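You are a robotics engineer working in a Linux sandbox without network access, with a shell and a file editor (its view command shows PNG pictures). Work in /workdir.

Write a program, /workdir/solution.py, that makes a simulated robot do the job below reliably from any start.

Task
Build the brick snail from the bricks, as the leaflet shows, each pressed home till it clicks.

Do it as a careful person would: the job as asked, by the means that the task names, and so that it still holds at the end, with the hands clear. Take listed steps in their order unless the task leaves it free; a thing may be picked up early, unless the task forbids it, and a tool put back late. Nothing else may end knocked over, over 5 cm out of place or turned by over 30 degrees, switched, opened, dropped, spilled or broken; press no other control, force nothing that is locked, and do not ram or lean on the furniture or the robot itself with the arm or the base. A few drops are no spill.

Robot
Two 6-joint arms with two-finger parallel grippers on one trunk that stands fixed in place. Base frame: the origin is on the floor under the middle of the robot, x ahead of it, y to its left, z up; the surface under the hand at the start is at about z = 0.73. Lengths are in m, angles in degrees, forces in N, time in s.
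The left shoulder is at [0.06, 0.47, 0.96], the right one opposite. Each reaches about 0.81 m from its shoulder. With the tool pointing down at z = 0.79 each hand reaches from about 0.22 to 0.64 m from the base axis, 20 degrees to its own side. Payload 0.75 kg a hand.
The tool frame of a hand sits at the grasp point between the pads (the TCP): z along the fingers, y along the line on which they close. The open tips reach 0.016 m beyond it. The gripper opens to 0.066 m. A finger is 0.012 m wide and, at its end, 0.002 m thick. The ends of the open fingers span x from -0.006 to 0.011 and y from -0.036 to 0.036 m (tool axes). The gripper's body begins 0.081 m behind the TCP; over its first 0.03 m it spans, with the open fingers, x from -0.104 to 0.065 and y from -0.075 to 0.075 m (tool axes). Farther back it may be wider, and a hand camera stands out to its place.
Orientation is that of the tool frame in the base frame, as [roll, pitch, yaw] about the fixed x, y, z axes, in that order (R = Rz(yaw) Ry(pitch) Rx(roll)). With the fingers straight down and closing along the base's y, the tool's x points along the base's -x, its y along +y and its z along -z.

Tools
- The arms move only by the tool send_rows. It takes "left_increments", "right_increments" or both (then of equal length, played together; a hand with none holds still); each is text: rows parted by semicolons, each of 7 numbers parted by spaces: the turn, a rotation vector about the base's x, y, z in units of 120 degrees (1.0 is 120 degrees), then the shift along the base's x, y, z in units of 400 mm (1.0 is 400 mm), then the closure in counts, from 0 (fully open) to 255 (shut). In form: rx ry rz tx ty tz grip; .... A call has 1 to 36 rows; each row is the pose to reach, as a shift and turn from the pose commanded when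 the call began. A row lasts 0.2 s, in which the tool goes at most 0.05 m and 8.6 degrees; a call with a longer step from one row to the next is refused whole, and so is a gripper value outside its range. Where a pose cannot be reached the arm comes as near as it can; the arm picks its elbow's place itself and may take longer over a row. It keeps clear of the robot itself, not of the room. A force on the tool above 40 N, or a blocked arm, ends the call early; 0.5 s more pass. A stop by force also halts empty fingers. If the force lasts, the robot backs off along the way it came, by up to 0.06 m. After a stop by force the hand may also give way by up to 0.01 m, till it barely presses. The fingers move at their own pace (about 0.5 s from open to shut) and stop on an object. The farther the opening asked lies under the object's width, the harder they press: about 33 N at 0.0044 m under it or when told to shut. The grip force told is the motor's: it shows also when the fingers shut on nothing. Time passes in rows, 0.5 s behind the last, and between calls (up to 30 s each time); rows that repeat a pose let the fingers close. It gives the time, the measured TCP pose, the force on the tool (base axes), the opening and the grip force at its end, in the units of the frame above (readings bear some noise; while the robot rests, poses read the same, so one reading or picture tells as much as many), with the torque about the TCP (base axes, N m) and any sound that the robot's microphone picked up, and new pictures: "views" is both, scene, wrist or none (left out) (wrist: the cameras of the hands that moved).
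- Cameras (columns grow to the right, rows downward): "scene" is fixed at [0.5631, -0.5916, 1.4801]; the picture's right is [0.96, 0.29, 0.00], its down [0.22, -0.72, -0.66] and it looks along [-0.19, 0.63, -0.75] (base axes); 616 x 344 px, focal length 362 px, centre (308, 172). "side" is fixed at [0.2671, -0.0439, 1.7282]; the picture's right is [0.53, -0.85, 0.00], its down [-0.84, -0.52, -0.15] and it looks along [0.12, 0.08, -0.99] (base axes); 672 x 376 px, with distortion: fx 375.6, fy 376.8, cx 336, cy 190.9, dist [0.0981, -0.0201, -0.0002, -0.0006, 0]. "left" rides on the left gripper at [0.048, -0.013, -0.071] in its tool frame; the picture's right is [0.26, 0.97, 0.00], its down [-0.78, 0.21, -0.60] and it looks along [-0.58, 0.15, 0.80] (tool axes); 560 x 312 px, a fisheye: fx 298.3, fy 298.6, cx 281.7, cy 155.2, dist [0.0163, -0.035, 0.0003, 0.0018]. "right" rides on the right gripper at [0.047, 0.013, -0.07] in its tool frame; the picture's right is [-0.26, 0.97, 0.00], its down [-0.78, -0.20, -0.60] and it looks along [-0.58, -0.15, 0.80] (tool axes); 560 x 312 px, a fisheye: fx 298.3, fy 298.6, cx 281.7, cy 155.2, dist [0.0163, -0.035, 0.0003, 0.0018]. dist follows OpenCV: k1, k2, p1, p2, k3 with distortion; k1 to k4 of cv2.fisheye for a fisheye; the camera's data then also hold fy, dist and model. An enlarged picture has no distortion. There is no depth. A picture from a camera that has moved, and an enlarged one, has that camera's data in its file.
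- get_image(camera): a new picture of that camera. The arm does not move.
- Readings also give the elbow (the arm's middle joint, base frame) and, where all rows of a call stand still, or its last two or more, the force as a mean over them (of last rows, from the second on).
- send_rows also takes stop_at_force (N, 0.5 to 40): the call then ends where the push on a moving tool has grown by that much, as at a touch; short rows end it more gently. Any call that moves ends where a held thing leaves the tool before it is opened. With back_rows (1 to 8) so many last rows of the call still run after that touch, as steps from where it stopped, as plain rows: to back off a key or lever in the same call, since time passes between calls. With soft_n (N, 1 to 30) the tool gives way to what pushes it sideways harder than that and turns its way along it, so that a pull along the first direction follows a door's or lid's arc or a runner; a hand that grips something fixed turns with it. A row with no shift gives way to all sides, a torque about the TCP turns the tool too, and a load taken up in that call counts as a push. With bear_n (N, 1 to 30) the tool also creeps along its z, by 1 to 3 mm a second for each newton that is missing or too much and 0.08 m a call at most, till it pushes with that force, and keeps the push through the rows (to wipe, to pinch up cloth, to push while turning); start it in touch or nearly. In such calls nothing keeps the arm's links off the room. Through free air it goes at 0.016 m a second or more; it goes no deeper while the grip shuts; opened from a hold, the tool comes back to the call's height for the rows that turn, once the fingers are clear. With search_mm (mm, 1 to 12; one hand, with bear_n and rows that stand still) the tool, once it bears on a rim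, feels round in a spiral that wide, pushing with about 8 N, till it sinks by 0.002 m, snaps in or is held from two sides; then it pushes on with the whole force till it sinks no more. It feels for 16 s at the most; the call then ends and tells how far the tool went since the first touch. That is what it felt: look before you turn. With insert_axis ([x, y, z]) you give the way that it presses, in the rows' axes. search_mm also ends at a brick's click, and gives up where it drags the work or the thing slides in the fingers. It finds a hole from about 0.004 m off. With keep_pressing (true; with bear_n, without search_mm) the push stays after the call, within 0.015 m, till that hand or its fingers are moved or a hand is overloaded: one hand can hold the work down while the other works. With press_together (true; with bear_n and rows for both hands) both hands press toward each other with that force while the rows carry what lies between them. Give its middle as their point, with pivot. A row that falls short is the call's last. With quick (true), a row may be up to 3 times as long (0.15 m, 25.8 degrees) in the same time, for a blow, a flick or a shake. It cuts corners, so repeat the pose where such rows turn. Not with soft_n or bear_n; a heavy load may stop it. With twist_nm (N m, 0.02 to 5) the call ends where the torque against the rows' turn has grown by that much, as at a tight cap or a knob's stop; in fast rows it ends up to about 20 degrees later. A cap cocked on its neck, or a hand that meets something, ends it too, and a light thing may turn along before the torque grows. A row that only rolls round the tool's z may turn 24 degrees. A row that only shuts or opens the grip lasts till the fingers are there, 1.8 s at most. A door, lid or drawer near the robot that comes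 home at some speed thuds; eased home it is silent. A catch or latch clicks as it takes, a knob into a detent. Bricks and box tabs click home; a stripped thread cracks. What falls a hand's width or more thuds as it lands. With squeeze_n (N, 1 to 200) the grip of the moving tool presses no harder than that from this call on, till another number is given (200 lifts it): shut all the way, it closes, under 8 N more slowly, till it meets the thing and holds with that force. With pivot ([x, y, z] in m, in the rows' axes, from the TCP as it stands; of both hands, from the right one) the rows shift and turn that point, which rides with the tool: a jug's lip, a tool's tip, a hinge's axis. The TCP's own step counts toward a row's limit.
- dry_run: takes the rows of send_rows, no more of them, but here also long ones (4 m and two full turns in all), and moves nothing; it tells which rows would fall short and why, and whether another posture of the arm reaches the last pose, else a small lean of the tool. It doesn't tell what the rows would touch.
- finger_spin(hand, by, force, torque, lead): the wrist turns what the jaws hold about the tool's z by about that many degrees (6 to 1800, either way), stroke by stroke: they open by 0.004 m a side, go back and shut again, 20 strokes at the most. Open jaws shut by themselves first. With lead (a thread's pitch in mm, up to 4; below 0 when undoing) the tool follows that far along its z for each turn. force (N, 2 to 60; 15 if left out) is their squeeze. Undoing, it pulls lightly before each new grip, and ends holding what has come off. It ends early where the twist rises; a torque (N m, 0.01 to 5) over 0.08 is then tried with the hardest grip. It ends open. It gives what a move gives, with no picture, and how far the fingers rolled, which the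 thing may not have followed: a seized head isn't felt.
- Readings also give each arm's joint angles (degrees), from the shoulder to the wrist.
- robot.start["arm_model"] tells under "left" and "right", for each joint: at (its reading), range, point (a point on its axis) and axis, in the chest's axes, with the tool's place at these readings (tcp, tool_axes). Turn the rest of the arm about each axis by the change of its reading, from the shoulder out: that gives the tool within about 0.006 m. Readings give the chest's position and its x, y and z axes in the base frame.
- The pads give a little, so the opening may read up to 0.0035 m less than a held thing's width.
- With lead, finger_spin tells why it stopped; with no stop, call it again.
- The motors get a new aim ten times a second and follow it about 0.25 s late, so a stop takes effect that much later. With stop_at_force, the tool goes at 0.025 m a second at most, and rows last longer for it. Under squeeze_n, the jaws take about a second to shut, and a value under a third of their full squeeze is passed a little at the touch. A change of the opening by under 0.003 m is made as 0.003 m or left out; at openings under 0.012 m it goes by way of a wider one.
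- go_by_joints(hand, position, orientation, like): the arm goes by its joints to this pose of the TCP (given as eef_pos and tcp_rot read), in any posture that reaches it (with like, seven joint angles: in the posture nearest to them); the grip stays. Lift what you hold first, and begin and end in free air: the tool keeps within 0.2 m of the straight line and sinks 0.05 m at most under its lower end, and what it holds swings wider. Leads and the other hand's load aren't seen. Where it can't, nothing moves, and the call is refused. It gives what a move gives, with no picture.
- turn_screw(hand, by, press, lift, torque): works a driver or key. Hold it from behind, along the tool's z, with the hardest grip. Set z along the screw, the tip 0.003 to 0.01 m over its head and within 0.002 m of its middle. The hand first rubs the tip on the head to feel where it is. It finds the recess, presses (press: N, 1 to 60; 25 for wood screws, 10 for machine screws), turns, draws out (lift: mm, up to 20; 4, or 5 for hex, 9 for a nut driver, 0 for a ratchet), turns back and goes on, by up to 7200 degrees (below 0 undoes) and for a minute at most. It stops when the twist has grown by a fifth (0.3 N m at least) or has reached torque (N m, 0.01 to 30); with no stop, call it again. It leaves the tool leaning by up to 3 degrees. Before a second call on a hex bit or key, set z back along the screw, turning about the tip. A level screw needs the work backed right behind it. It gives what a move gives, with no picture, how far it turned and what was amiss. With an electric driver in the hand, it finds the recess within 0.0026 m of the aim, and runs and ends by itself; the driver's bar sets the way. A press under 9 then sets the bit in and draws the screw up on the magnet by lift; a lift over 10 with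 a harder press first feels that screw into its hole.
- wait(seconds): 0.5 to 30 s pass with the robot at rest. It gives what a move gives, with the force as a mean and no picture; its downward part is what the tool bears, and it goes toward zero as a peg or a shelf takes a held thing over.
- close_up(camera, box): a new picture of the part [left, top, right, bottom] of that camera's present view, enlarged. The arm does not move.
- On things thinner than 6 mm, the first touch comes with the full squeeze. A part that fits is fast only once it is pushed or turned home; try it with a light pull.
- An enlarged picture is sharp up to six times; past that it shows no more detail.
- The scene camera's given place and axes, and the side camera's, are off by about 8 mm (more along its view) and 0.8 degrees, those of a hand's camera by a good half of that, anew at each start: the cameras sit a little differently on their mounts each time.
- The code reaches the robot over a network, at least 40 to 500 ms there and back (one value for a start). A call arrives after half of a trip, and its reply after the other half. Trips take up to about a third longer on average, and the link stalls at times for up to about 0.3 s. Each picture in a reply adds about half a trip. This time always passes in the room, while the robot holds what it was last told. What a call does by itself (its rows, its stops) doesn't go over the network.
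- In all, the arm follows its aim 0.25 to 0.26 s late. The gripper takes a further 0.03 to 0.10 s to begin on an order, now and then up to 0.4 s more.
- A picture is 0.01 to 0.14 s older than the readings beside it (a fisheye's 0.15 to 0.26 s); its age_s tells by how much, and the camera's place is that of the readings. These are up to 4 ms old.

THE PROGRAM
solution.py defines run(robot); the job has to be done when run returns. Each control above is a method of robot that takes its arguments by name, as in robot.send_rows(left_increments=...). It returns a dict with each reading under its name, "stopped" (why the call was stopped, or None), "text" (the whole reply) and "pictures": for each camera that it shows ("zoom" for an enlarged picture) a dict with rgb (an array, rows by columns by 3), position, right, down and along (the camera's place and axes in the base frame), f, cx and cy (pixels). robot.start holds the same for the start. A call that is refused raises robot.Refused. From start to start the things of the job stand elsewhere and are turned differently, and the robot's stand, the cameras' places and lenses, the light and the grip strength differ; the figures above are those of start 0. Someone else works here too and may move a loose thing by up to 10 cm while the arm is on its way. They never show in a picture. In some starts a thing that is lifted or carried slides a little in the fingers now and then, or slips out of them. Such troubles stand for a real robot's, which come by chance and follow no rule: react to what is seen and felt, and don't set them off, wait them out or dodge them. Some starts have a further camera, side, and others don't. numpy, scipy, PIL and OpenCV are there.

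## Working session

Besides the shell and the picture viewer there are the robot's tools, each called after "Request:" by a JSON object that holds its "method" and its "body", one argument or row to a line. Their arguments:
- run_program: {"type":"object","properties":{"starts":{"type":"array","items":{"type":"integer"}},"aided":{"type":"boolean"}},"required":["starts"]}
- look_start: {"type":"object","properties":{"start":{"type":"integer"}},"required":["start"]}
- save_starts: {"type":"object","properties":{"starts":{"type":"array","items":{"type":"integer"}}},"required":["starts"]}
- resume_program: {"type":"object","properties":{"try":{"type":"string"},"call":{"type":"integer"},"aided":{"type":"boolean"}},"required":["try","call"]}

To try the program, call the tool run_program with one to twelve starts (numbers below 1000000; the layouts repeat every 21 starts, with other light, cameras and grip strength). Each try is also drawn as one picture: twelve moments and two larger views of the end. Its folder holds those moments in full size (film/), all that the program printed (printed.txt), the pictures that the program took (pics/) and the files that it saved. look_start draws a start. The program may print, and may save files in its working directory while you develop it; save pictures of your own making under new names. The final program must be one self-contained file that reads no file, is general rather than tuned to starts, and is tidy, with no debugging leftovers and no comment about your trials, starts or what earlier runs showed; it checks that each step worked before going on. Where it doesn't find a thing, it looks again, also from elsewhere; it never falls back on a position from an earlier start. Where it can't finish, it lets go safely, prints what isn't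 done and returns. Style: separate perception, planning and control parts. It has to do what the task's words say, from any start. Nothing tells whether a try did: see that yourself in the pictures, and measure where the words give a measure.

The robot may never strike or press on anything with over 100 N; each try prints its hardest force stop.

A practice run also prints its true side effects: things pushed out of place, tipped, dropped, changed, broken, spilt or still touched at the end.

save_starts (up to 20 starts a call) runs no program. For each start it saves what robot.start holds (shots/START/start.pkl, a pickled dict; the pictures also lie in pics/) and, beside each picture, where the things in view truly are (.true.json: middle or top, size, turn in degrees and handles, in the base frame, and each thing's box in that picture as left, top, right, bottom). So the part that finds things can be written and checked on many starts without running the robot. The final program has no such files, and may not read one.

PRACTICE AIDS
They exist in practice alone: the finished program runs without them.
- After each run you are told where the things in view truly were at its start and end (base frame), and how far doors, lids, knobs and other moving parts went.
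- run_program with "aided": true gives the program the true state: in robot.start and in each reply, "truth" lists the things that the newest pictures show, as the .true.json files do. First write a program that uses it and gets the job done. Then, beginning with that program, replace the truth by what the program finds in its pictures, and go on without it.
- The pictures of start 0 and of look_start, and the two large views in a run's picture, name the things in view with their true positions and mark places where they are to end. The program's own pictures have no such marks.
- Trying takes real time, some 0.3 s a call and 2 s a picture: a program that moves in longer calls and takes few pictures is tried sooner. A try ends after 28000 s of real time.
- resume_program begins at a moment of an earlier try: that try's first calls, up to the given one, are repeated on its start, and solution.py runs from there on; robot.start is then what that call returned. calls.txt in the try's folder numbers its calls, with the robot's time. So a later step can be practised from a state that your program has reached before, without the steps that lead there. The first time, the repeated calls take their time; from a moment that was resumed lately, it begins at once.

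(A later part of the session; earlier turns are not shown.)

Request:
{"method": "run_program", "body": {
  "starts": [14,16,20,108,111,115,116,124]
}}

```text
start 14: the program ran to its end; ended at 1103 s after 640 calls; force stops 0; side effects: none; picture: runs/038_start14/film.png
truly, at the start (base frame, m): green base plate middle [0.424, 0.111, 0.735], turned -102.0 degrees; yellow two-by-two sloped brick middle [0.428, -0.16, 0.742], turned -173.0 degrees; yellow two-by-four brick middle [0.298, 0.067, 0.742], turned 36.0 degrees; yellow two-by-four brick middle [0.364, -0.225, 0.742], turned 19.0 degrees; red two-by-three brick middle [0.384, 0.281, 0.742], turned 13.0 degrees; white two-by-three brick middle [0.39, -0.072, 0.742], turned -169.0 degrees; yellow two-by-two brick middle [0.275, 0.252, 0.742], turned 48.0 degrees; white two-by-two brick middle [0.268, -0.042, 0.742], turned -76.0 degrees; blue two-by-four brick middle [0.559, -0.251, 0.742], turned -14.0 degrees; red two-by-two sloped brick middle [0.578, -0.073, 0.742], turned -13.0 degrees; white two-by-two brick middle [0.281, -0.212, 0.742], turned 142.0 degrees; red two-by-two sloped brick middle [0.549, 0.081, 0.742], turned -74.0 degrees; yellow two-by-three brick middle [0.511, -0.088, 0.742], turned 72.0 degrees; black round brick middle [0.592, 0.179, 0.742], turned -130.0 degrees; black round brick middle [0.581, 0.012, 0.742], turned -128.0 degrees; sticker middle [0.431, 0.375, 0.805], turned -90.0 degrees
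truly, at the end (base frame, m): green base plate middle [0.408, 0.124, 0.735], turned -100.0 degrees; yellow two-by-two sloped brick middle [0.397, 0.061, 0.748], turned -100.0 degrees; yellow two-by-four brick middle [0.417, 0.171, 0.748], turned 80.0 degrees; yellow two-by-four brick middle [0.406, 0.108, 0.748], turned 80.0 degrees; red two-by-three brick middle [0.401, 0.084, 0.767], turned -100.0 degrees; white two-by-three brick middle [0.41, 0.132, 0.767], turned -100.0 degrees; yellow two-by-two brick middle [0.42, 0.187, 0.767], turned -10.0 degrees; white two-by-two brick middle [0.4, 0.076, 0.787], turned -100.0 degrees; blue two-by-four brick middle [0.408, 0.124, 0.786], turned 80.0 degrees; red two-by-two sloped brick middle [0.411, 0.139, 0.806], turned 80.0 degrees; white two-by-two brick middle [0.405, 0.108, 0.806], turned 80.0 degrees; red two-by-two sloped brick middle [0.4, 0.077, 0.806], turned -100.0 degrees; yellow two-by-three brick middle [0.421, 0.195, 0.786], turned 80.0 degrees; black round brick middle [0.432, 0.209, 0.806], turned -123.0 degrees; black round brick middle [0.416, 0.212, 0.806], turned -174.0 degrees; sticker middle [0.431, 0.375, 0.805], turned -90.0 degrees
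truly, parts that move: gift box front wall turns from 90 (shut) to 0 (open) degrees: 0 at the start, 0 to 0 on the way, 0 at the end
Setback with the red 2x3 brick: the red 2x3 brick is not where it was seen.
The snail is built; every brick clicked and was seen in its place.

start 16: the program ran to its end; ended at 1066 s after 589 calls; force stops 0; side effects: none; picture: runs/038_start16/film.png
truly, at the start (base frame, m): green base plate middle [0.584, -0.102, 0.735], turned -101.0 degrees; yellow two-by-two sloped brick middle [0.455, -0.189, 0.742], turned 105.0 degrees; yellow two-by-four brick middle [0.557, 0.073, 0.742], turned -88.0 degrees; yellow two-by-four brick middle [0.31, -0.203, 0.742], turned 108.0 degrees; red two-by-three brick middle [0.503, 0.166, 0.742], turned -2.0 degrees; white two-by-three brick middle [0.357, -0.298, 0.742], turned -52.0 degrees; yellow two-by-two brick middle [0.331, 0.185, 0.742], turned 144.0 degrees; white two-by-two brick middle [0.412, -0.122, 0.742], turned -154.0 degrees; blue two-by-four brick middle [0.511, -0.376, 0.742], turned -60.0 degrees; red two-by-two sloped brick middle [0.562, -0.28, 0.742], turned -108.0 degrees; white two-by-two brick middle [0.667, -0.355, 0.742], turned -35.0 degrees; red two-by-two sloped brick middle [0.454, -0.028, 0.742], turned -24.0 degrees; yellow two-by-three brick middle [0.328, -0.044, 0.742], turned 160.0 degrees; black round brick middle [0.51, 0.072, 0.742], turned 154.0 degrees; black round brick middle [0.43, 0.039, 0.742], turned 121.0 degrees; sticker middle [0.481, 0.325, 0.805], turned -90.0 degrees
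truly, at the end (base frame, m): green base plate middle [0.486, -0.214, 0.735], turned -87.0 degrees; yellow two-by-two sloped brick middle [0.483, -0.15, 0.748], turned 93.0 degrees; yellow two-by-four brick middle [0.485, -0.198, 0.748], turned -87.0 degrees; yellow two-by-four brick middle [0.489, -0.262, 0.748], turned 93.0 degrees; red two-by-three brick middle [0.484, -0.174, 0.767], turned -87.0 degrees; white two-by-three brick middle [0.487, -0.222, 0.767], turned 93.0 degrees; yellow two-by-two brick middle [0.49, -0.278, 0.767], turned -177.0 degrees; white two-by-two brick middle [0.484, -0.166, 0.787], turned -87.0 degrees; blue two-by-four brick middle [0.486, -0.214, 0.786], turned 93.0 degrees; red two-by-two sloped brick middle [0.484, -0.166, 0.806], turned 93.0 degrees; white two-by-two brick middle [0.485, -0.198, 0.806], turned 3.0 degrees; red two-by-two sloped brick middle [0.487, -0.23, 0.806], turned -87.0 degrees; yellow two-by-three brick middle [0.491, -0.286, 0.786], turned -87.0 degrees; black round brick middle [0.5, -0.301, 0.806], turned 63.0 degrees; black round brick middle [0.483, -0.302, 0.806], turned 64.0 degrees; sticker middle [0.481, 0.325, 0.805], turned -90.0 degrees
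truly, parts that move: gift box front wall turns from 90 (shut) to 0 (open) degrees: 0 at the start, 0 to 0 on the way, 0 at the end; gift box right front ear turns from 90 (shut) to 0 (open) degrees: -0 at the start, -0 to -0 on the way, -0 at the end
Setback with the yellow 2x4 brick: the yellow 2x2 slope is not where it was seen.
The snail is built; every brick clicked and was seen in its place.

start 20: the program ran to its end; ended at 1072 s after 608 calls; force stops 0; side effects: none; picture: runs/038_start20/film.png
truly, at the start (base frame, m): green base plate middle [0.466, -0.117, 0.735], turned 83.0 degrees; yellow two-by-two sloped brick middle [0.304, -0.28, 0.742], turned -87.0 degrees; yellow two-by-four brick middle [0.257, -0.038, 0.742], turned -165.0 degrees; yellow two-by-four brick middle [0.422, 0.02, 0.742], turned 179.0 degrees; red two-by-three brick middle [0.369, 0.146, 0.742], turned 78.0 degrees; white two-by-three brick middle [0.394, -0.398, 0.742], turned -96.0 degrees; yellow two-by-two brick middle [0.31, 0.083, 0.742], turned -7.0 degrees; white two-by-two brick middle [0.541, 0.058, 0.742], turned -156.0 degrees; blue two-by-four brick middle [0.409, -0.333, 0.742], turned -14.0 degrees; red two-by-two sloped brick middle [0.336, -0.096, 0.742], turned 127.0 degrees; white two-by-two brick middle [0.311, -0.158, 0.742], turned 127.0 degrees; red two-by-two sloped brick middle [0.241, 0.029, 0.742], turned -85.0 degrees; yellow two-by-three brick middle [0.288, 0.282, 0.742], turned -21.0 degrees; black round brick middle [0.421, 0.064, 0.742], turned 13.0 degrees; black round brick middle [0.491, 0.181, 0.742], turned -164.0 degrees; sticker middle [0.381, 0.325, 0.805], turned -90.0 degrees
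truly, at the end (base frame, m): green base plate middle [0.407, -0.174, 0.735], turned 82.0 degrees; yellow two-by-two sloped brick middle [0.417, -0.111, 0.748], turned 82.0 degrees; yellow two-by-four brick middle [0.4, -0.221, 0.748], turned -98.0 degrees; yellow two-by-four brick middle [0.41, -0.158, 0.748], turned 82.0 degrees; red two-by-three brick middle [0.413, -0.134, 0.767], turned 82.0 degrees; white two-by-three brick middle [0.406, -0.182, 0.767], turned -98.0 degrees; yellow two-by-two brick middle [0.398, -0.237, 0.767], turned 82.0 degrees; white two-by-two brick middle [0.41, -0.158, 0.806], turned -98.0 degrees; blue two-by-four brick middle [0.407, -0.174, 0.786], turned 82.0 degrees; red two-by-two sloped brick middle [0.414, -0.127, 0.806], turned 82.0 degrees; white two-by-two brick middle [0.414, -0.126, 0.787], turned 172.0 degrees; red two-by-two sloped brick middle [0.405, -0.19, 0.806], turned -98.0 degrees; yellow two-by-three brick middle [0.397, -0.245, 0.787], turned -98.0 degrees; black round brick middle [0.387, -0.26, 0.806], turned -75.0 degrees; black round brick middle [0.402, -0.262, 0.806], turned 85.0 degrees; sticker middle [0.381, 0.325, 0.805], turned -90.0 degrees
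truly, parts that move: gift box front wall turns from 90 (shut) to 0 (open) degrees: 0 at the start, 0 to 0 on the way, 0 at the end
The snail is built; every brick clicked and was seen in its place.

start 108: the program ran to its end; ended at 981 s after 602 calls; force stops 0; side effects: none; picture: runs/038_start108/film.png
truly, at the start (base frame, m): green base plate middle [0.522, 0.095, 0.735], turned -103.0 degrees; yellow two-by-two sloped brick middle [0.446, -0.209, 0.742], turned 150.0 degrees; yellow two-by-four brick middle [0.305, 0.237, 0.742], turned -2.0 degrees; yellow two-by-four brick middle [0.288, -0.066, 0.742], turned -57.0 degrees; red two-by-three brick middle [0.312, 0.176, 0.742], turned -71.0 degrees; white two-by-three brick middle [0.261, -0.212, 0.742], turned 31.0 degrees; yellow two-by-two brick middle [0.612, 0.256, 0.742], turned -157.0 degrees; white two-by-two brick middle [0.443, 0.289, 0.742], turned 110.0 degrees; blue two-by-four brick middle [0.364, -0.168, 0.742], turned -161.0 degrees; red two-by-two sloped brick middle [0.507, -0.285, 0.742], turned 68.0 degrees; white two-by-two brick middle [0.404, -0.066, 0.742], turned -26.0 degrees; red two-by-two sloped brick middle [0.309, 0.293, 0.742], turned -166.0 degrees; yellow two-by-three brick middle [0.4, 0.073, 0.742], turned -169.0 degrees; black round brick middle [0.361, 0.01, 0.742], turned -18.0 degrees; black round brick middle [0.26, 0.317, 0.742], turned 56.0 degrees; sticker middle [0.431, 0.475, 0.805], turned -90.0 degrees
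truly, at the end (base frame, m): green base plate middle [0.477, 0.201, 0.735], turned -103.0 degrees; yellow two-by-two sloped brick middle [0.463, 0.138, 0.748], turned -103.0 degrees; yellow two-by-four brick middle [0.488, 0.247, 0.748], turned -103.0 degrees; yellow two-by-four brick middle [0.474, 0.185, 0.748], turned -103.0 degrees; red two-by-three brick middle [0.468, 0.162, 0.767], turned -103.0 degrees; white two-by-three brick middle [0.479, 0.208, 0.767], turned 77.0 degrees; yellow two-by-two brick middle [0.492, 0.263, 0.767], turned 77.0 degrees; white two-by-two brick middle [0.466, 0.154, 0.786], turned -13.0 degrees; blue two-by-four brick middle [0.477, 0.201, 0.787], turned -103.0 degrees; red two-by-two sloped brick middle [0.481, 0.216, 0.806], turned 76.0 degrees; white two-by-two brick middle [0.474, 0.185, 0.806], turned -103.0 degrees; red two-by-two sloped brick middle [0.466, 0.154, 0.806], turned -103.0 degrees; yellow two-by-three brick middle [0.494, 0.271, 0.787], turned 77.0 degrees; black round brick middle [0.505, 0.285, 0.806], turned 33.0 degrees; black round brick middle [0.49, 0.288, 0.806], turned 50.0 degrees; sticker middle [0.431, 0.475, 0.805], turned -90.0 degrees
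truly, parts that move: gift box right front ear turns from 90 (shut) to 0 (open) degrees: -0 at the start, -0 to -0 on the way, -0 at the end
The snail is built; every brick clicked and was seen in its place.

start 111: the program ran to its end; ended at 985 s after 594 calls; force stops 0; side effects: none; picture: runs/038_start111/film.png
truly, at the start (base frame, m): green base plate middle [0.381, -0.056, 0.735], turned 100.0 degrees; yellow two-by-two sloped brick middle [0.495, -0.076, 0.742], turned 85.0 degrees; yellow two-by-four brick middle [0.544, 0.161, 0.742], turned -85.0 degrees; yellow two-by-four brick middle [0.509, -0.185, 0.742], turned 110.0 degrees; red two-by-three brick middle [0.252, 0.104, 0.742], turned 93.0 degrees; white two-by-three brick middle [0.32, -0.261, 0.742], turned 125.0 degrees; yellow two-by-two brick middle [0.286, 0.27, 0.742], turned 24.0 degrees; white two-by-two brick middle [0.368, 0.102, 0.742], turned 63.0 degrees; blue two-by-four brick middle [0.228, -0.233, 0.742], turned 34.0 degrees; red two-by-two sloped brick middle [0.39, -0.213, 0.742], turned 95.0 degrees; white two-by-two brick middle [0.251, -0.311, 0.742], turned 26.0 degrees; red two-by-two sloped brick middle [0.374, 0.164, 0.742], turned -60.0 degrees; yellow two-by-three brick middle [0.407, 0.3, 0.742], turned -5.0 degrees; black round brick middle [0.259, 0.368, 0.742], turned 141.0 degrees; black round brick middle [0.253, -0.03, 0.742], turned 122.0 degrees; sticker middle [0.381, 0.425, 0.805], turned -90.0 degrees
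truly, at the end (base frame, m): green base plate middle [0.348, -0.085, 0.735], turned 98.0 degrees; yellow two-by-two sloped brick middle [0.339, -0.022, 0.748], turned 98.0 degrees; yellow two-by-four brick middle [0.346, -0.07, 0.748], turned -82.0 degrees; yellow two-by-four brick middle [0.355, -0.133, 0.748], turned 98.0 degrees; red two-by-three brick middle [0.343, -0.046, 0.767], turned 98.0 degrees; white two-by-three brick middle [0.349, -0.093, 0.767], turned 98.0 degrees; yellow two-by-two brick middle [0.357, -0.149, 0.767], turned 98.0 degrees; white two-by-two brick middle [0.346, -0.07, 0.806], turned -172.0 degrees; blue two-by-four brick middle [0.348, -0.085, 0.787], turned 98.0 degrees; red two-by-two sloped brick middle [0.342, -0.038, 0.806], turned 98.0 degrees; white two-by-two brick middle [0.342, -0.038, 0.787], turned 98.0 degrees; red two-by-two sloped brick middle [0.35, -0.101, 0.806], turned -82.0 degrees; yellow two-by-three brick middle [0.358, -0.157, 0.787], turned 98.0 degrees; black round brick middle [0.368, -0.172, 0.806], turned 145.0 degrees; black round brick middle [0.352, -0.174, 0.806], turned 130.0 degrees; sticker middle [0.381, 0.425, 0.805], turned -90.0 degrees
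truly, parts that move: gift box front wall turns from 90 (shut) to 0 (open) degrees: 0 at the start, 0 to 0 on the way, 0 at the end
The snail is built; every brick clicked and was seen in its place.

start 115: the program ran to its end; ended at 1127 s after 676 calls; force stops 0; side effects: none; picture: runs/038_start115/film.png
truly, at the start (base frame, m): green base plate middle [0.36, -0.075, 0.735], turned -84.0 degrees; yellow two-by-two sloped brick middle [0.473, -0.109, 0.742], turned -15.0 degrees; yellow two-by-four brick middle [0.514, 0.079, 0.742], turned -151.0 degrees; yellow two-by-four brick middle [0.284, -0.292, 0.742], turned -48.0 degrees; red two-by-three brick middle [0.326, 0.122, 0.742], turned -169.0 degrees; white two-by-three brick middle [0.543, -0.245, 0.742], turned 129.0 degrees; yellow two-by-two brick middle [0.544, -0.029, 0.742], turned -89.0 degrees; white two-by-two brick middle [0.405, 0.321, 0.742], turned 128.0 degrees; blue two-by-four brick middle [0.401, -0.23, 0.742], turned 78.0 degrees; red two-by-two sloped brick middle [0.538, -0.118, 0.742], turned -174.0 degrees; white two-by-two brick middle [0.464, -0.277, 0.742], turned -147.0 degrees; red two-by-two sloped brick middle [0.513, 0.169, 0.742], turned -111.0 degrees; yellow two-by-three brick middle [0.339, 0.222, 0.742], turned -69.0 degrees; black round brick middle [0.396, 0.235, 0.742], turned -158.0 degrees; black round brick middle [0.49, 0.295, 0.742], turned -104.0 degrees; sticker middle [0.431, 0.425, 0.805], turned -90.0 degrees
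truly, at the end (base frame, m): green base plate middle [0.333, -0.096, 0.735], turned -88.0 degrees; yellow two-by-two sloped brick middle [0.33, -0.032, 0.748], turned 92.0 degrees; yellow two-by-four brick middle [0.332, -0.08, 0.748], turned -88.0 degrees; yellow two-by-four brick middle [0.334, -0.144, 0.748], turned 92.0 degrees; red two-by-three brick middle [0.331, -0.056, 0.767], turned 92.0 degrees; white two-by-three brick middle [0.333, -0.104, 0.767], turned -88.0 degrees; yellow two-by-two brick middle [0.335, -0.16, 0.767], turned 2.0 degrees; white two-by-two brick middle [0.332, -0.08, 0.806], turned 92.0 degrees; blue two-by-four brick middle [0.332, -0.096, 0.787], turned 92.0 degrees; red two-by-two sloped brick middle [0.331, -0.048, 0.806], turned 92.0 degrees; white two-by-two brick middle [0.331, -0.048, 0.787], turned -88.0 degrees; red two-by-two sloped brick middle [0.333, -0.112, 0.806], turned -88.0 degrees; yellow two-by-three brick middle [0.335, -0.168, 0.787], turned 92.0 degrees; black round brick middle [0.328, -0.185, 0.806], turned 149.0 degrees; black round brick middle [0.344, -0.184, 0.806], turned -153.0 degrees; sticker middle [0.431, 0.425, 0.805], turned -90.0 degrees
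truly, parts that move: gift box right front ear turns from 90 (shut) to 0 (open) degrees: -0 at the start, -0 to -0 on the way, -0 at the end
The snail is built; every brick clicked and was seen in its place.

start 116: the program ran to its end; ended at 906 s after 554 calls; force stops 0; side effects: none; picture: runs/038_start116/film.png
truly, at the start (base frame, m): green base plate middle [0.468, 0.063, 0.735], turned -120.0 degrees; yellow two-by-two sloped brick middle [0.541, -0.195, 0.742], turned -89.0 degrees; yellow two-by-four brick middle [0.296, 0.114, 0.742], turned -172.0 degrees; yellow two-by-four brick middle [0.433, -0.186, 0.742], turned -48.0 degrees; red two-by-three brick middle [0.314, 0.332, 0.742], turned 26.0 degrees; white two-by-three brick middle [0.21, -0.196, 0.742], turned -175.0 degrees; yellow two-by-two brick middle [0.289, 0.199, 0.742], turned 23.0 degrees; white two-by-two brick middle [0.257, 0.006, 0.742], turned -131.0 degrees; blue two-by-four brick middle [0.313, -0.168, 0.742], turned 151.0 degrees; red two-by-two sloped brick middle [0.225, -0.094, 0.742], turned -20.0 degrees; white two-by-two brick middle [0.438, -0.093, 0.742], turned 159.0 degrees; red two-by-two sloped brick middle [0.522, 0.289, 0.742], turned -29.0 degrees; yellow two-by-three brick middle [0.464, 0.33, 0.742], turned 90.0 degrees; black round brick middle [0.28, 0.06, 0.742], turned 116.0 degrees; black round brick middle [0.55, 0.226, 0.742], turned 55.0 degrees; sticker middle [0.381, 0.475, 0.805], turned -90.0 degrees
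truly, at the end (base frame, m): green base plate middle [0.414, 0.105, 0.735], turned -120.0 degrees; yellow two-by-two sloped brick middle [0.382, 0.05, 0.748], turned -120.0 degrees; yellow two-by-four brick middle [0.438, 0.147, 0.748], turned 60.0 degrees; yellow two-by-four brick middle [0.406, 0.091, 0.748], turned -120.0 degrees; red two-by-three brick middle [0.394, 0.07, 0.767], turned -120.0 degrees; white two-by-three brick middle [0.418, 0.112, 0.767], turned 60.0 degrees; yellow two-by-two brick middle [0.446, 0.161, 0.767], turned -30.0 degrees; white two-by-two brick middle [0.39, 0.064, 0.787], turned 150.0 degrees; blue two-by-four brick middle [0.414, 0.105, 0.787], turned 60.0 degrees; red two-by-two sloped brick middle [0.422, 0.119, 0.806], turned 60.0 degrees; white two-by-two brick middle [0.406, 0.091, 0.806], turned 60.0 degrees; red two-by-two sloped brick middle [0.39, 0.063, 0.806], turned -120.0 degrees; yellow two-by-three brick middle [0.45, 0.168, 0.787], turned 60.0 degrees; black round brick middle [0.451, 0.186, 0.806], turned 143.0 degrees; black round brick middle [0.465, 0.178, 0.806], turned 54.0 degrees; sticker middle [0.381, 0.475, 0.805], turned -90.0 degrees
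truly, parts that move: gift box right front ear turns from 90 (shut) to 0 (open) degrees: -0 at the start, -0 to -0 on the way, -0 at the end
Setback with the yellow 2x4 brick: the yellow 2x4 brick is not where it was seen.
The snail is built; every brick clicked and was seen in its place.

start 124: the program ran to its end; ended at 1014 s after 598 calls; force stops 0; side effects: none; picture: runs/038_start124/film.png
truly, at the start (base frame, m): green base plate middle [0.453, -0.129, 0.735], turned 177.0 degrees; yellow two-by-two sloped brick middle [0.478, -0.247, 0.742], turned -83.0 degrees; yellow two-by-four brick middle [0.396, 0.109, 0.742], turned -21.0 degrees; yellow two-by-four brick middle [0.502, 0.016, 0.742], turned 111.0 degrees; red two-by-three brick middle [0.24, -0.101, 0.742], turned -118.0 degrees; white two-by-three brick middle [0.32, -0.38, 0.742], turned -172.0 degrees; yellow two-by-two brick middle [0.313, -0.018, 0.742], turned -68.0 degrees; white two-by-two brick middle [0.477, 0.206, 0.742], turned -155.0 degrees; blue two-by-four brick middle [0.372, -0.276, 0.742], turned -5.0 degrees; red two-by-two sloped brick middle [0.261, -0.193, 0.742], turned -170.0 degrees; white two-by-two brick middle [0.241, -0.284, 0.742], turned 62.0 degrees; red two-by-two sloped brick middle [0.239, 0.088, 0.742], turned 63.0 degrees; yellow two-by-three brick middle [0.314, 0.069, 0.742], turned -158.0 degrees; black round brick middle [0.212, 0.218, 0.742], turned -129.0 degrees; black round brick middle [0.268, 0.232, 0.742], turned -178.0 degrees; sticker middle [0.381, 0.375, 0.805], turned -90.0 degrees
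truly, at the end (base frame, m): green base plate middle [0.429, -0.164, 0.735], turned 178.0 degrees; yellow two-by-two sloped brick middle [0.493, -0.166, 0.748], turned -2.0 degrees; yellow two-by-four brick middle [0.445, -0.165, 0.748], turned 178.0 degrees; yellow two-by-four brick middle [0.381, -0.163, 0.748], turned -2.0 degrees; red two-by-three brick middle [0.469, -0.165, 0.767], turned 178.0 degrees; white two-by-three brick middle [0.421, -0.164, 0.767], turned 178.0 degrees; yellow two-by-two brick middle [0.365, -0.162, 0.767], turned -92.0 degrees; white two-by-two brick middle [0.445, -0.165, 0.806], turned 178.0 degrees; blue two-by-four brick middle [0.429, -0.164, 0.787], turned -2.0 degrees; red two-by-two sloped brick middle [0.477, -0.166, 0.806], turned -2.0 degrees; white two-by-two brick middle [0.477, -0.166, 0.787], turned -2.0 degrees; red two-by-two sloped brick middle [0.413, -0.164, 0.806], turned 178.0 degrees; yellow two-by-three brick middle [0.357, -0.162, 0.787], turned 178.0 degrees; black round brick middle [0.341, -0.153, 0.806], turned -84.0 degrees; black round brick middle [0.341, -0.169, 0.806], turned 174.0 degrees; sticker middle [0.381, 0.375, 0.805], turned -90.0 degrees
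truly, parts that move: gift box front wall turns from 90 (shut) to 0 (open) degrees: 0 at the start, 0 to 0 on the way, 0 at the end
Setback with the yellow 2x2 brick: the yellow 2x2 brick is not where it was seen.
The snail is built; every brick clicked and was seen in its place.
```

```bash
cd /workdir && ls && ls runs | tail -15 && wc -l src/*.py solution.py && cat dev/mk.sh && cat dev/lg.sh
```

```text
__pycache__
dev
pics
runs
shots
solution.py
src
start0
034_start18
034_start20
034_start4
036_start4
037_start12
037_start13
037_start8
038_start108
038_start111
038_start115
038_start116
038_start124
038_start14
038_start16
038_start20
   112 src/a_geometry.py
   198 src/b_shapes.py
   239 src/c_tracking.py
   116 src/d_hand_eye.py
   334 src/e_finding.py
    73 src/f_kinematics.py
   459 src/g_plans.py
   263 src/h_arm.py
   388 src/i_hand.py
   286 src/k_job.py
  2514 solution.py
  4982 total
#!/bin/bash
# usage: mk.sh [extra files]  -> solution.py = sources + debug helpers + extras ; mk.sh final -> clean
cd /workdir
if [ "$1" = final ]; then cat src/[a-y]_*.py | grep -v '#D$' > solution.py; else cat src/[a-y]_*.py dev/dbg.py "$@" > solution.py; fi
python3 -m py_compile solution.py && echo built
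#!/bin/bash
# lg.sh run_folder [from-pattern] : compact log
grep -v "joints allow\|TRUTH\|checkpoint" /workdir/runs/$1/log.txt | sed 's/  */ /g' | cut -c1-${W:-150}
```

```bash
cd /workdir && cat src/k_job.py
```

```text
# ======================================================================================
# Control: the job.
# ======================================================================================

SETBACKS_PER_BRICK = 8


class Unfinished(Exception):
    """The job cannot go on."""


class Job:
    """`fresh` is the place whose brick is set but not yet checked; `clicked` and `home` hold those heard and seen."""

    def __init__(self, robot):
        self.robot, self.layout = robot, Layout()
        self.hands = [Hand(robot, side, self.layout) for side in ("left", "right")]
        self.chains = [hand.chain for hand in self.hands]
        pictures = robot.start["pictures"]
        self.zooms = {camera: zoom_boxes(View(pictures[camera])) for camera in ("side", "scene") if camera in pictures}
        self.builder = self.fresh = None
        self.clicked, self.home = set(), set()

    def use(self, chain):
        """Takes the other arm out of the way and returns the hand of this one, ready for work."""
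        hand, other = sorted(self.hands, key=lambda hand: hand.chain is not chain)
        if other.miss(other.parked) > 0.03:
            other.stand_by()
        if hand.miss(hand.parked) < 0.03:
            hand.stand_by()
        if not hand.has_bearings:
            hand.take_bearings()
        return hand

    def overviews(self):
        """Views from above: first those of the fixed cameras, then those of the hands from several places."""
        for hand in self.hands:
            hand.park()
        for camera, boxes in self.zooms.items():
            yield from_above([View(self.robot.close_up(camera=camera, box=box)["pictures"]["zoom"]) for box in boxes])
        for hand in self.hands:
            hand.stand_by()
            hand.grip(FULL_OPENING)
            for lookout in hand.lookouts:
                hand.go(lookout)
                yield from_above([hand.look()])
            hand.park()

    def look_over(self):
        """Finds the plate and the upright bricks anew."""
        layout = self.layout
        census = survey(self.overviews(), layout.model(), layout.unprovided(layout.strays()), layout.doubted, layout.ground)
        if not census:
            raise Setback("the plate is not to be seen")
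        layout.take_in(census)
        draw_plan(self) #D

    def seek(self, piece, spots):
        """Looks from near by round these spots for a brick like this, lying anyhow. Returns whether one was found."""
        for spot in spots:
            finds = [self.use(chain).look_for(piece, np.r_[spot[:2], TABLE], viewpoint)
                     for chain, viewpoint in viewpoints(self.chains, self.layout, spot)]
            _, found = max(finds, key=lambda find: find[0], default=(0, None))
            if found is not None:
                self.take_back(Piece(piece.colour, piece.kind, found))
                return True
        return False

    def take_back(self, piece):
        """Counts a brick that was found again among the built ones if it sits on its studs, else among the loose."""
        layout = self.layout
        place = layout.missing()[0]
        target = layout.plate.pose @ place.pose
        sideways, height = min(offset_from(target @ twin, piece.pose, place.kind) for twin in place.kind.twins())
        if piece.matches(place) and sideways < 2 * MM and height < HOME:
            self.count_in(place)
        else:
            if level_gaps(apply(piece.pose, piece.kind.outline), column_of(PLATE, layout.plate.pose)).min() > 2 * MM:
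                piece.pose = piece.kind.settled(piece.pose)
            layout.loose.append(piece)

    def count_in(self, place):
        self.layout.built.append(place)
        self.fresh = place

    def write_off(self, place):
        """Takes a brick that is not on its studs out of the model, so that it is sought and set again."""
        self.layout.built.remove(place)
        self.layout.lose(place, self.layout.plate.pose @ place.pose)
        self.clicked.discard(place)
        self.home.discard(place)
        self.fresh = None if self.fresh is place else self.fresh
        raise Setback(f"the {place} is not on its studs")

    def recover(self):
        """Frees the hands and finds the brick that got away, or else everything anew."""
        layout = self.layout
        self.free_hands()
        lost, layout.lost = layout.lost, None
        if lost and self.seek(lost, [lost.pose[:3, 3]]):
            return
        self.look_over()
        for place in layout.missing()[:1]:
            if not any(piece.matches(place) for piece in layout.loose):
                self.seek(place, hiding_places(layout))

    def relay(self, piece, keep_off=()):
        """Brings a brick a step nearer to lying where the building arm can take it."""
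        plans = self.chains, self.builder, self.layout, piece, keep_off
        relay = plan_relay(*plans)
        if relay:
            return self.carry(piece, relay, keep_off)
        graspable = any(grasp.cost < RISKY for chain in self.chains for grasp in grasps(chain, self.layout, piece))
        drag = None if graspable or piece.kind is ROUND or piece.astray else plan_drag(self.chains, self.layout, piece)
        if drag:
            log('DRAG', piece, piece.pose[:2, 3], drag.move, 'lean', drag.tool[:2, 2]) #D
            self.use(drag.chain).drag(piece, drag.tool, drag.move)
            return self.look_over()
        way = plan_making_way(*plans)
        if not way:
            raise Setback(f"the {piece} cannot be taken where it lies")
        log('WAY') #D
        return self.relay(*way)

    def carry(self, piece, relay, keep_off):
        hand = self.use(relay.chain)
        log('RELAY', piece, piece.pose[:3, 3], piece.pose[2, :3], hand.side, '%.2f' % relay.grasp.cost, relay.grasp.opening, 'lean', relay.grasp.tool[:2, 2]) #D
        if hand.pick_up(piece, relay.grasp):
            hand.put_down(self.free_pose(hand, keep_off, otherwise=relay.target))

    def free_pose(self, hand, keep_off=(), otherwise=None):
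        """Where a hand best puts down the brick that it holds."""
        grasp = Grasp(0, inverse(hand.held), hand.opening + 10 * MM, hand.rest)
        _, target = best_put_down(hand.chain, self.builder, self.layout, hand.load, grasp, keep_off)
        log('  to', None if target is None else target[:2, 3]) #D
        return otherwise if target is None else target

    def prepare_site(self):
        """Sees to it that one arm reaches all places that are still empty."""
        layout = self.layout
        for _ in range(8):
            if self.builder and seat_margins(self.builder, layout.plate.pose, layout.missing()) > -10 * MM:
                return
            site = plan_site(self.chains, layout)
            if not site:
                raise Setback("the plate cannot be brought within reach")
            self.builder, layout.plate.pose, goal = site
            log('SITE', self.builder.shoulder, fmt(difference(goal, layout.plate.pose))) #D
            if goal is not layout.plate.pose:
                obstacles = in_the_way(layout, goal)
                if obstacles:
                    self.relay(obstacles[0], sweep(layout.plate.pose, goal))
                else:
                    self.use(self.builder).slide_plate(goal)

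    def fetch(self, place):
        """Gets a brick for this place into the building hand. Bricks that lie astray are dealt with first."""
        layout = self.layout
        for _ in range(9):
            self.mend()
            pieces = layout.strays() or [piece for piece in layout.loose if piece.matches(place)]
            if not pieces:
                raise Setback(f"no loose {place} is to be seen")
            options = [(building_grasp(self.builder, layout, piece, place), piece) for piece in pieces]
            grasp, piece = min(options, key=lambda option: (option[0].cost if option[0] else np.inf,
                                                           apart(option[1].pose, shift(*self.builder.shoulder))))
            if grasp:
                hand = self.use(self.builder)
                log('PICK', piece, piece.pose[:2, 3], '%.2f' % grasp.cost, grasp.opening) #D
                if hand.pick_up(piece, grasp):
                    return hand
            else:
                self.relay(piece)
        raise Setback(f"the {place} cannot be brought within reach")

    def add(self, place):
        log('=====', place); checkpoint(self) #D
        self.prepare_site()
        hand = self.fetch(place)
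        hand.set_brick(place)
        self.count_in(place)
        try:
            hand.let_go()
        finally:
            if "click" in hand.sounds:
                self.clicked.add(place)

    def make_fast(self, place):
        """Presses from above until the brick has clicked and is seen to be home."""
        hand = self.use(self.builder)
        for presses_left in (3, 2, 1, 0):
            self.mend()
            rise = hand.inspect(place)
            if rise < HOME:
                self.home.add(place)
            elif place not in self.clicked and (rise == np.inf or not presses_left):
                self.write_off(place)
            if not presses_left or place in self.clicked & self.home:
                break
            if hand.press_from_above(place):
                self.clicked.add(place)
            log('  TOP', hand.sounds) #D
        self.fresh = None

    def mend(self):
        """If a brick was heard to come off its studs, sees that all are there and presses until it has clicked back."""
        if not any(hand.popped for hand in self.hands):
            return
        hand = self.use(self.builder)
        for place in topmost(self.layout):
            if hand.inspect(place) == np.inf:
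                self.forget_pop()
                self.write_off(place)
            clicked = hand.press_from_above(place)
            log('  MEND', place, hand.sounds) #D
            if clicked:
                break
        else:
            self.clicked -= set(topmost(self.layout))
        self.forget_pop()

    def forget_pop(self):
        for hand in self.hands:
            hand.popped = False

    def free_hands(self):
        """Puts down what a hand still holds, on a free spot or else where it came from."""
        for hand in self.hands:
            if hand.load and hand.load.kind is not PLATE:
                last_seen = hand.tool @ hand.held
                if not hand.empty:
                    hand.go(raised(hand.tool, 15 * MM), pace=0.4)
                if hand.empty:
                    self.layout.lose(hand.load, last_seen)
                else:
                    hand.put_down(self.free_pose(hand, otherwise=hand.load.pose))
            if hand.load:
                hand.let_go()

    def build(self):
        setbacks, in_doubt = Counter(), True
        while self.fresh or self.layout.missing():
            try:
                if in_doubt:
                    self.recover()
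                in_doubt = False
                if not self.fresh:
                    self.add(self.layout.missing()[0])
                self.make_fast(self.fresh)
            except Setback as trouble:
                log('SETBACK', trouble) #D
                place, in_doubt = self.fresh or self.layout.missing()[0], True
                print(f"Setback with the {place}: {trouble}.")
                setbacks[place] += 1
                if setbacks[place] == SETBACKS_PER_BRICK:
                    raise Unfinished(f"the {place} could not be set") from None

    def withdraw(self):
        for step in [self.free_hands] + [hand.stand_by for hand in self.hands]:
            try:
                step()
            except Setback as trouble:
                print(f"Setback in withdrawing: {trouble}.")

    def report(self):
        checked = self.clicked & self.home
        for place in LEAFLET:
            brick = f"the {place} of layer {round(place.pose[2, 3] / BRICK_HEIGHT) + 1}"
            if place not in self.layout.built:
                print(f"Not done: {brick} is not set.")
            elif place not in checked:
                print(f"Not sure: {brick} is set, but was not both heard and seen to go home.")
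        if len(checked) == len(LEAFLET):
            print("The snail is built; every brick clicked and was seen in its place.")


def run(robot):
    job = Job(robot)
    try:
        job.build()
    except Unfinished as trouble:
        print(f"Stopped: {trouble}.")
    job.withdraw()
    job.report()
```

```bash
cd /workdir && cat src/a_geometry.py src/b_shapes.py
```

```text
"""Builds the brick snail of the leaflet with two soft arms, guided by the hand cameras."""
import copy
import itertools
from collections import Counter, namedtuple
from contextlib import suppress
from dataclasses import dataclass
from functools import cached_property

import cv2
import numpy as np
from scipy.optimize import linear_sum_assignment
from scipy.spatial import ConvexHull
from scipy.spatial.transform import Rotation

cv2.setNumThreads(1)

# ======================================================================================
# Geometry. Poses are 4x4 matrices; lengths are in metres, angles in radians.
# ======================================================================================

MM = 0.001
DEG = np.pi / 180
UP = np.array([0.0, 0.0, 1.0])
TABLE = 0.73


def pose(rotation=None, place=(0, 0, 0)):
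    out = np.eye(4)
    if rotation is not None:
        out[:3, :3] = rotation
    out[:3, 3] = place
    return out


def turn(vector):
    return cv2.Rodrigues(np.array(vector, float))[0]


def turn_vector(rotation):
    return Rotation.from_matrix(rotation[:3, :3]).as_rotvec()


def shift(x=0.0, y=0.0, z=0.0):
    return pose(None, (x, y, z))


def flat_pose(x, y, z, yaw):
    return pose(turn(UP * yaw), (x, y, z))


def levelled(frame, z=TABLE):
    return flat_pose(frame[0, 3], frame[1, 3], z, yaw_of(frame))


def raised(frame, by):
    return shift(z=by) @ frame


def inverse(frame):
    rotation = frame[:3, :3].T
    return pose(rotation, -rotation @ frame[:3, 3])


def apply(frame, points):
    return np.asarray(points) @ frame[:3, :3].T + frame[:3, 3]


def nudged(frame, step):
    """The frame after a shift and a turn about its own origin, both in the outer axes."""
    return pose(turn(step[3:]) @ frame[:3, :3], frame[:3, 3] + step[:3])


def difference(goal, frame):
    """The step for which nudged(frame, step) is goal."""
    return np.r_[goal[:3, 3] - frame[:3, 3], turn_vector(goal[:3, :3] @ frame[:3, :3].T)]


def yaw_of(frame):
    return np.arctan2(frame[1, 0] - frame[0, 1], frame[0, 0] + frame[1, 1])


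def tilt_of(frame):
    return np.arccos(np.clip(frame[2, 2], -1, 1))


def toppled(frame):
    return tilt_of(frame) > 40 * DEG


def apart(a, b):
    """The level distance between two poses."""
    return norm(a[:2, 3] - b[:2, 3])


def wrap(angle, period=2 * np.pi):
    return (angle + period / 2) % period - period / 2


def norm(vector):
    return float(np.linalg.norm(vector))


def unit(vectors):
    return vectors / (np.linalg.norm(vectors, axis=-1, keepdims=True) + 1e-12)


def covariance(across, upward, tilt, yaw):
    return np.diag(np.array([across, across, upward, tilt, tilt, yaw]) ** 2)


def box_corners(low, high):
    return np.array(list(itertools.product(*zip(low, high))), float)


# ======================================================================================
# The parts. A part's frame is in the middle of its underside, x along it, z up.
# ======================================================================================

PITCH = 16 * MM
BRICK_HEIGHT = 19.2 * MM
PLATE_HEIGHT = 6.4 * MM
STUD_HEIGHT = 4.4 * MM
STUD_INNER, STUD_OUTER = 2.95 * MM, 4.6 * MM
TUBE_INNER, TUBE_OUTER = 4.9 * MM, 6.7 * MM
WALL = 3.1 * MM
SLOPE_LIP = 7.4 * MM
SEAM = 0.2 * MM
BEVEL = 0.15 * MM


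def rim(points, outward, facing, polarity):
    """Edge points of a flat rim. If that faces up, it is lighter outside (polarity 1) or inside (-1) of the edge."""
    return [(point, np.cross(facing, way), facing, facing, polarity) for point, way in zip(points, outward)]


def ring(centre, radius, facing, polarity, count=16):
    angles = 2 * np.pi * (np.arange(count) + 0.5) / count
    outward = np.c_[np.cos(angles), np.sin(angles), np.zeros(count)]
    return rim(centre + radius * outward, outward, facing, polarity)


class Shape:
    """A convex body with rims on its faces, and points along the edges that show."""

    def __init__(self, corners, rims, spacing=2.5 * MM):
        self.corners = np.array(corners, float)
        self.planes = self._planes()
        rows = self._body_edges(spacing) + rims
        self.point, self.along, self.face_a, self.face_b, self.polarity = map(np.array, zip(*rows))
        self.on_rim = self.polarity != 0
        # Creases too blunt to show count only where they form the outline.
        self.sharp = self.on_rim | ((self.face_a * self.face_b).sum(1) < 0.8)

    def _planes(self):
        planes = []
        for plane in ConvexHull(self.corners).equations:
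            if not any(np.allclose(plane, other, atol=1e-6) for other in planes):
                planes.append(plane)
        return np.array(planes)

    def _body_edges(self, spacing):
        on_plane = np.abs(self.corners @ self.planes[:, :3].T + self.planes[:, 3]) < 1e-6
        rows = []
        for i, j in itertools.combinations(range(len(self.corners)), 2):
            faces = self.planes[on_plane[i] & on_plane[j], :3]
            if len(faces) == 2:
                start, span = self.corners[i], self.corners[j] - self.corners[i]
                count = max(1, round(norm(span) / spacing))
                rows += [(start + span * (k + 0.5) / count, unit(span), *faces, 0) for k in range(count)]
        return rows

    def facing(self, eye):
        """Which edge points face an eye at this place, given in the shape's frame. Rims seen edge-on do not."""
        sight = unit(eye - self.point)
        a, b = ((sight * face).sum(1) > 0.3 * self.on_rim for face in (self.face_a, self.face_b))
        return np.where(self.sharp, a | b, a ^ b)

    def depth(self, points):
        """How far inside the body these points lie, given in its frame."""
        return -(points @ self.planes[:, :3].T + self.planes[:, 3]).max(1)

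    def hides(self, eye, points, margin=0.0):
        """Which points lie behind the body as seen from the eye; all in the shape's frame."""
        gap = self.planes[:, :3] @ eye + self.planes[:, 3] - margin
        rate = (points - eye) @ self.planes[:, :3].T
        reach = -gap / np.where(np.abs(rate) < 1e-12, 1e-12, rate)
        enters = np.where(rate < 0, reach, 0).max(1)
        leaves = np.where(rate >= 0, reach, 1).min(1)
        return enters < np.minimum(leaves, 1)


class Kind(Shape):
    """One kind of part. Turned by a multiple of `symmetry` about z it looks the same."""

    def __init__(self, form, columns, rows=2, height=BRICK_HEIGHT):
        self.form, self.columns, self.height = form, columns, height
        self.half = np.array([columns, rows]) * PITCH / 2 - SEAM
        x, y = self.half
        grid = [(PITCH * (i - (columns - 1) / 2), PITCH * (j - (rows - 1) / 2), height + STUD_HEIGHT)
                for i in range(columns) for j in range(rows)]
        self.sockets = np.array(grid) * (1, 1, 0)
        corners = box_corners((-x, -y, 0), (x, y, height))
        self.symmetry = np.pi / 2 if columns == rows else np.pi
        if form == "slope":
            outline = [(x, 0), (-x, 0), (-x, height), (0, height), (x, SLOPE_LIP)]
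            corners = [(u, side, z) for u, z in outline for side in (-y, y)]
            grid = [stud for stud in grid if stud[0] < 0]
            self.symmetry = 2 * np.pi
        elif form == "round":
            angles = np.arange(20) * np.pi / 10
            corners = [((x - BEVEL) * np.cos(a), (x - BEVEL) * np.sin(a), z) for a in angles for z in (0, height)]
            self.symmetry = 0
        self.studs, self.core = np.array(grid), UP * height / 2
        super().__init__(corners, self._stud_rims() + self._underside())
        self.alone = [(self, np.eye(4))]
        self.outline = np.r_[self.corners, self.point]

    def _stud_rims(self):
        count = 8 if self.form == "plate" else 16
        return [row for stud in self.studs for row in ring(stud, STUD_INNER, UP, 1, count) + ring(stud, STUD_OUTER, UP, -1, count)]

    def _underside(self):
        if self.form == "plate":
            return []
        if self.form == "round":
            return ring(np.zeros(3), STUD_OUTER, -UP, 1)
        rows, inner = [], np.r_[self.half - WALL, 0]
        for outward in np.array([(1, 0, 0), (-1, 0, 0), (0, 1, 0), (0, -1, 0)]):
            end = np.cross(UP, outward) * inner
            count = round(norm(end) / (1.25 * MM))
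            rows += rim(outward * inner + np.linspace(-0.9 * end, 0.9 * end, count), [outward] * count, -UP, 1)
        for x in (np.arange(1, self.columns) - self.columns / 2) * PITCH:
            rows += ring((x, 0, 0), TUBE_INNER, -UP, 1) + ring((x, 0, 0), TUBE_OUTER, -UP, -1)
        return rows

    def twins(self, steps=12):
        """The turns that leave the part looking the same."""
        return [flat_pose(0, 0, 0, yaw) for yaw in np.arange(0, 2 * np.pi - 1e-6, self.symmetry or 2 * np.pi / steps)]

    def resting(self, rotation):
        """The pose in which the part, so turned, stands on the plane z = 0 with its middle over the origin."""
        points = self.outline @ rotation.T
        low, high = points.min(0), points.max(0)
        return pose(rotation, (*-(low + high)[:2] / 2, -low[2]))

    def settled(self, frame):
        """The pose in which the part comes to rest when it is dropped on the table from this one."""
        face = min(self.planes[:, :3] @ frame[:3, :3].T, key=lambda normal: normal[2])
        axis, points = np.cross(UP, face), apply(frame, self.outline)
        rest = self.resting(turn(unit(axis) * np.arctan2(norm(axis), -face[2])) @ frame[:3, :3])
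        return shift(*(points.min(0) + points.max(0))[:2] / 2, TABLE) @ rest

    def rests(self):
        """The poses in which a brick can come to lie on the plane z = 0."""
        others = [(-90, 0), (0, -90), (0, 140)] if self.form == "slope" else [(180, 0)] + [(0, 90)] * (self.columns > 2)
        return [self.resting(turn((x * DEG, y * DEG, 0))) for x, y in [(0, 0), (90, 0)] + others]


PLATE = Kind("plate", 12, 6, PLATE_HEIGHT)
TWO, THREE, FOUR = Kind("brick", 2), Kind("brick", 3), Kind("brick", 4)
SLOPE = Kind("slope", 2)
ROUND = Kind("round", 1, 1)


@dataclass(eq=False)
class Piece:
    colour: str
    kind: Kind
    pose: np.ndarray

    def matches(self, other):
        return self.colour == other.colour and self.kind is other.kind

    @property
    def astray(self):
        """Whether it lies in any other way than upright on the table."""
        return not np.allclose(self.pose[2], (0, 0, 1, TABLE), atol=1e-4)

    @property
    def on_the_table(self):
        return np.allclose(self.pose, self.kind.settled(self.pose), atol=1e-5)

    def __str__(self):
        size = "" if self.kind in (ROUND, PLATE) else f"2x{self.kind.columns} "
        return f"{self.colour} {size}{self.kind.form}"


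def seat(colour, kind, layer, column, row=2.5, yaw=0.0):
    """A brick's place in the plate's frame; `column` is the first one that it covers."""
    x, y = (column + (kind.columns - 1) / 2 - 5.5) * PITCH, (row - 2.5) * PITCH
    return Piece(colour, kind, flat_pose(x, y, PLATE_HEIGHT + layer * BRICK_HEIGHT, yaw))


# The leaflet's steps 2 to 7, one to a line. Step 1 is the bare plate.
LEAFLET = [
    seat("yellow", FOUR, 0, 7), seat("yellow", FOUR, 0, 3), seat("yellow", SLOPE, 0, 1, yaw=np.pi),
    seat("red", THREE, 1, 2), seat("white", THREE, 1, 5), seat("yellow", TWO, 1, 9),
    seat("blue", FOUR, 2, 4), seat("white", TWO, 2, 2),
    seat("red", SLOPE, 3, 2, yaw=np.pi), seat("white", TWO, 3, 4), seat("red", SLOPE, 3, 6),
    seat("yellow", THREE, 2, 9),
    seat("black", ROUND, 3, 11, row=2), seat("black", ROUND, 3, 11, row=3),
]


def footing(place):
    """The middle of the studs that a brick of the leaflet stands on, in the plate's frame."""
    studs = np.concatenate([PLATE.studs] + [apply(other.pose, other.kind.studs) for other in LEAFLET])
    sockets = apply(place.pose, place.kind.sockets)
    filled = np.linalg.norm(sockets[:, None] + UP * STUD_HEIGHT - studs, axis=2).min(1) < 1 * MM
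    return sockets[filled].mean(0)
```

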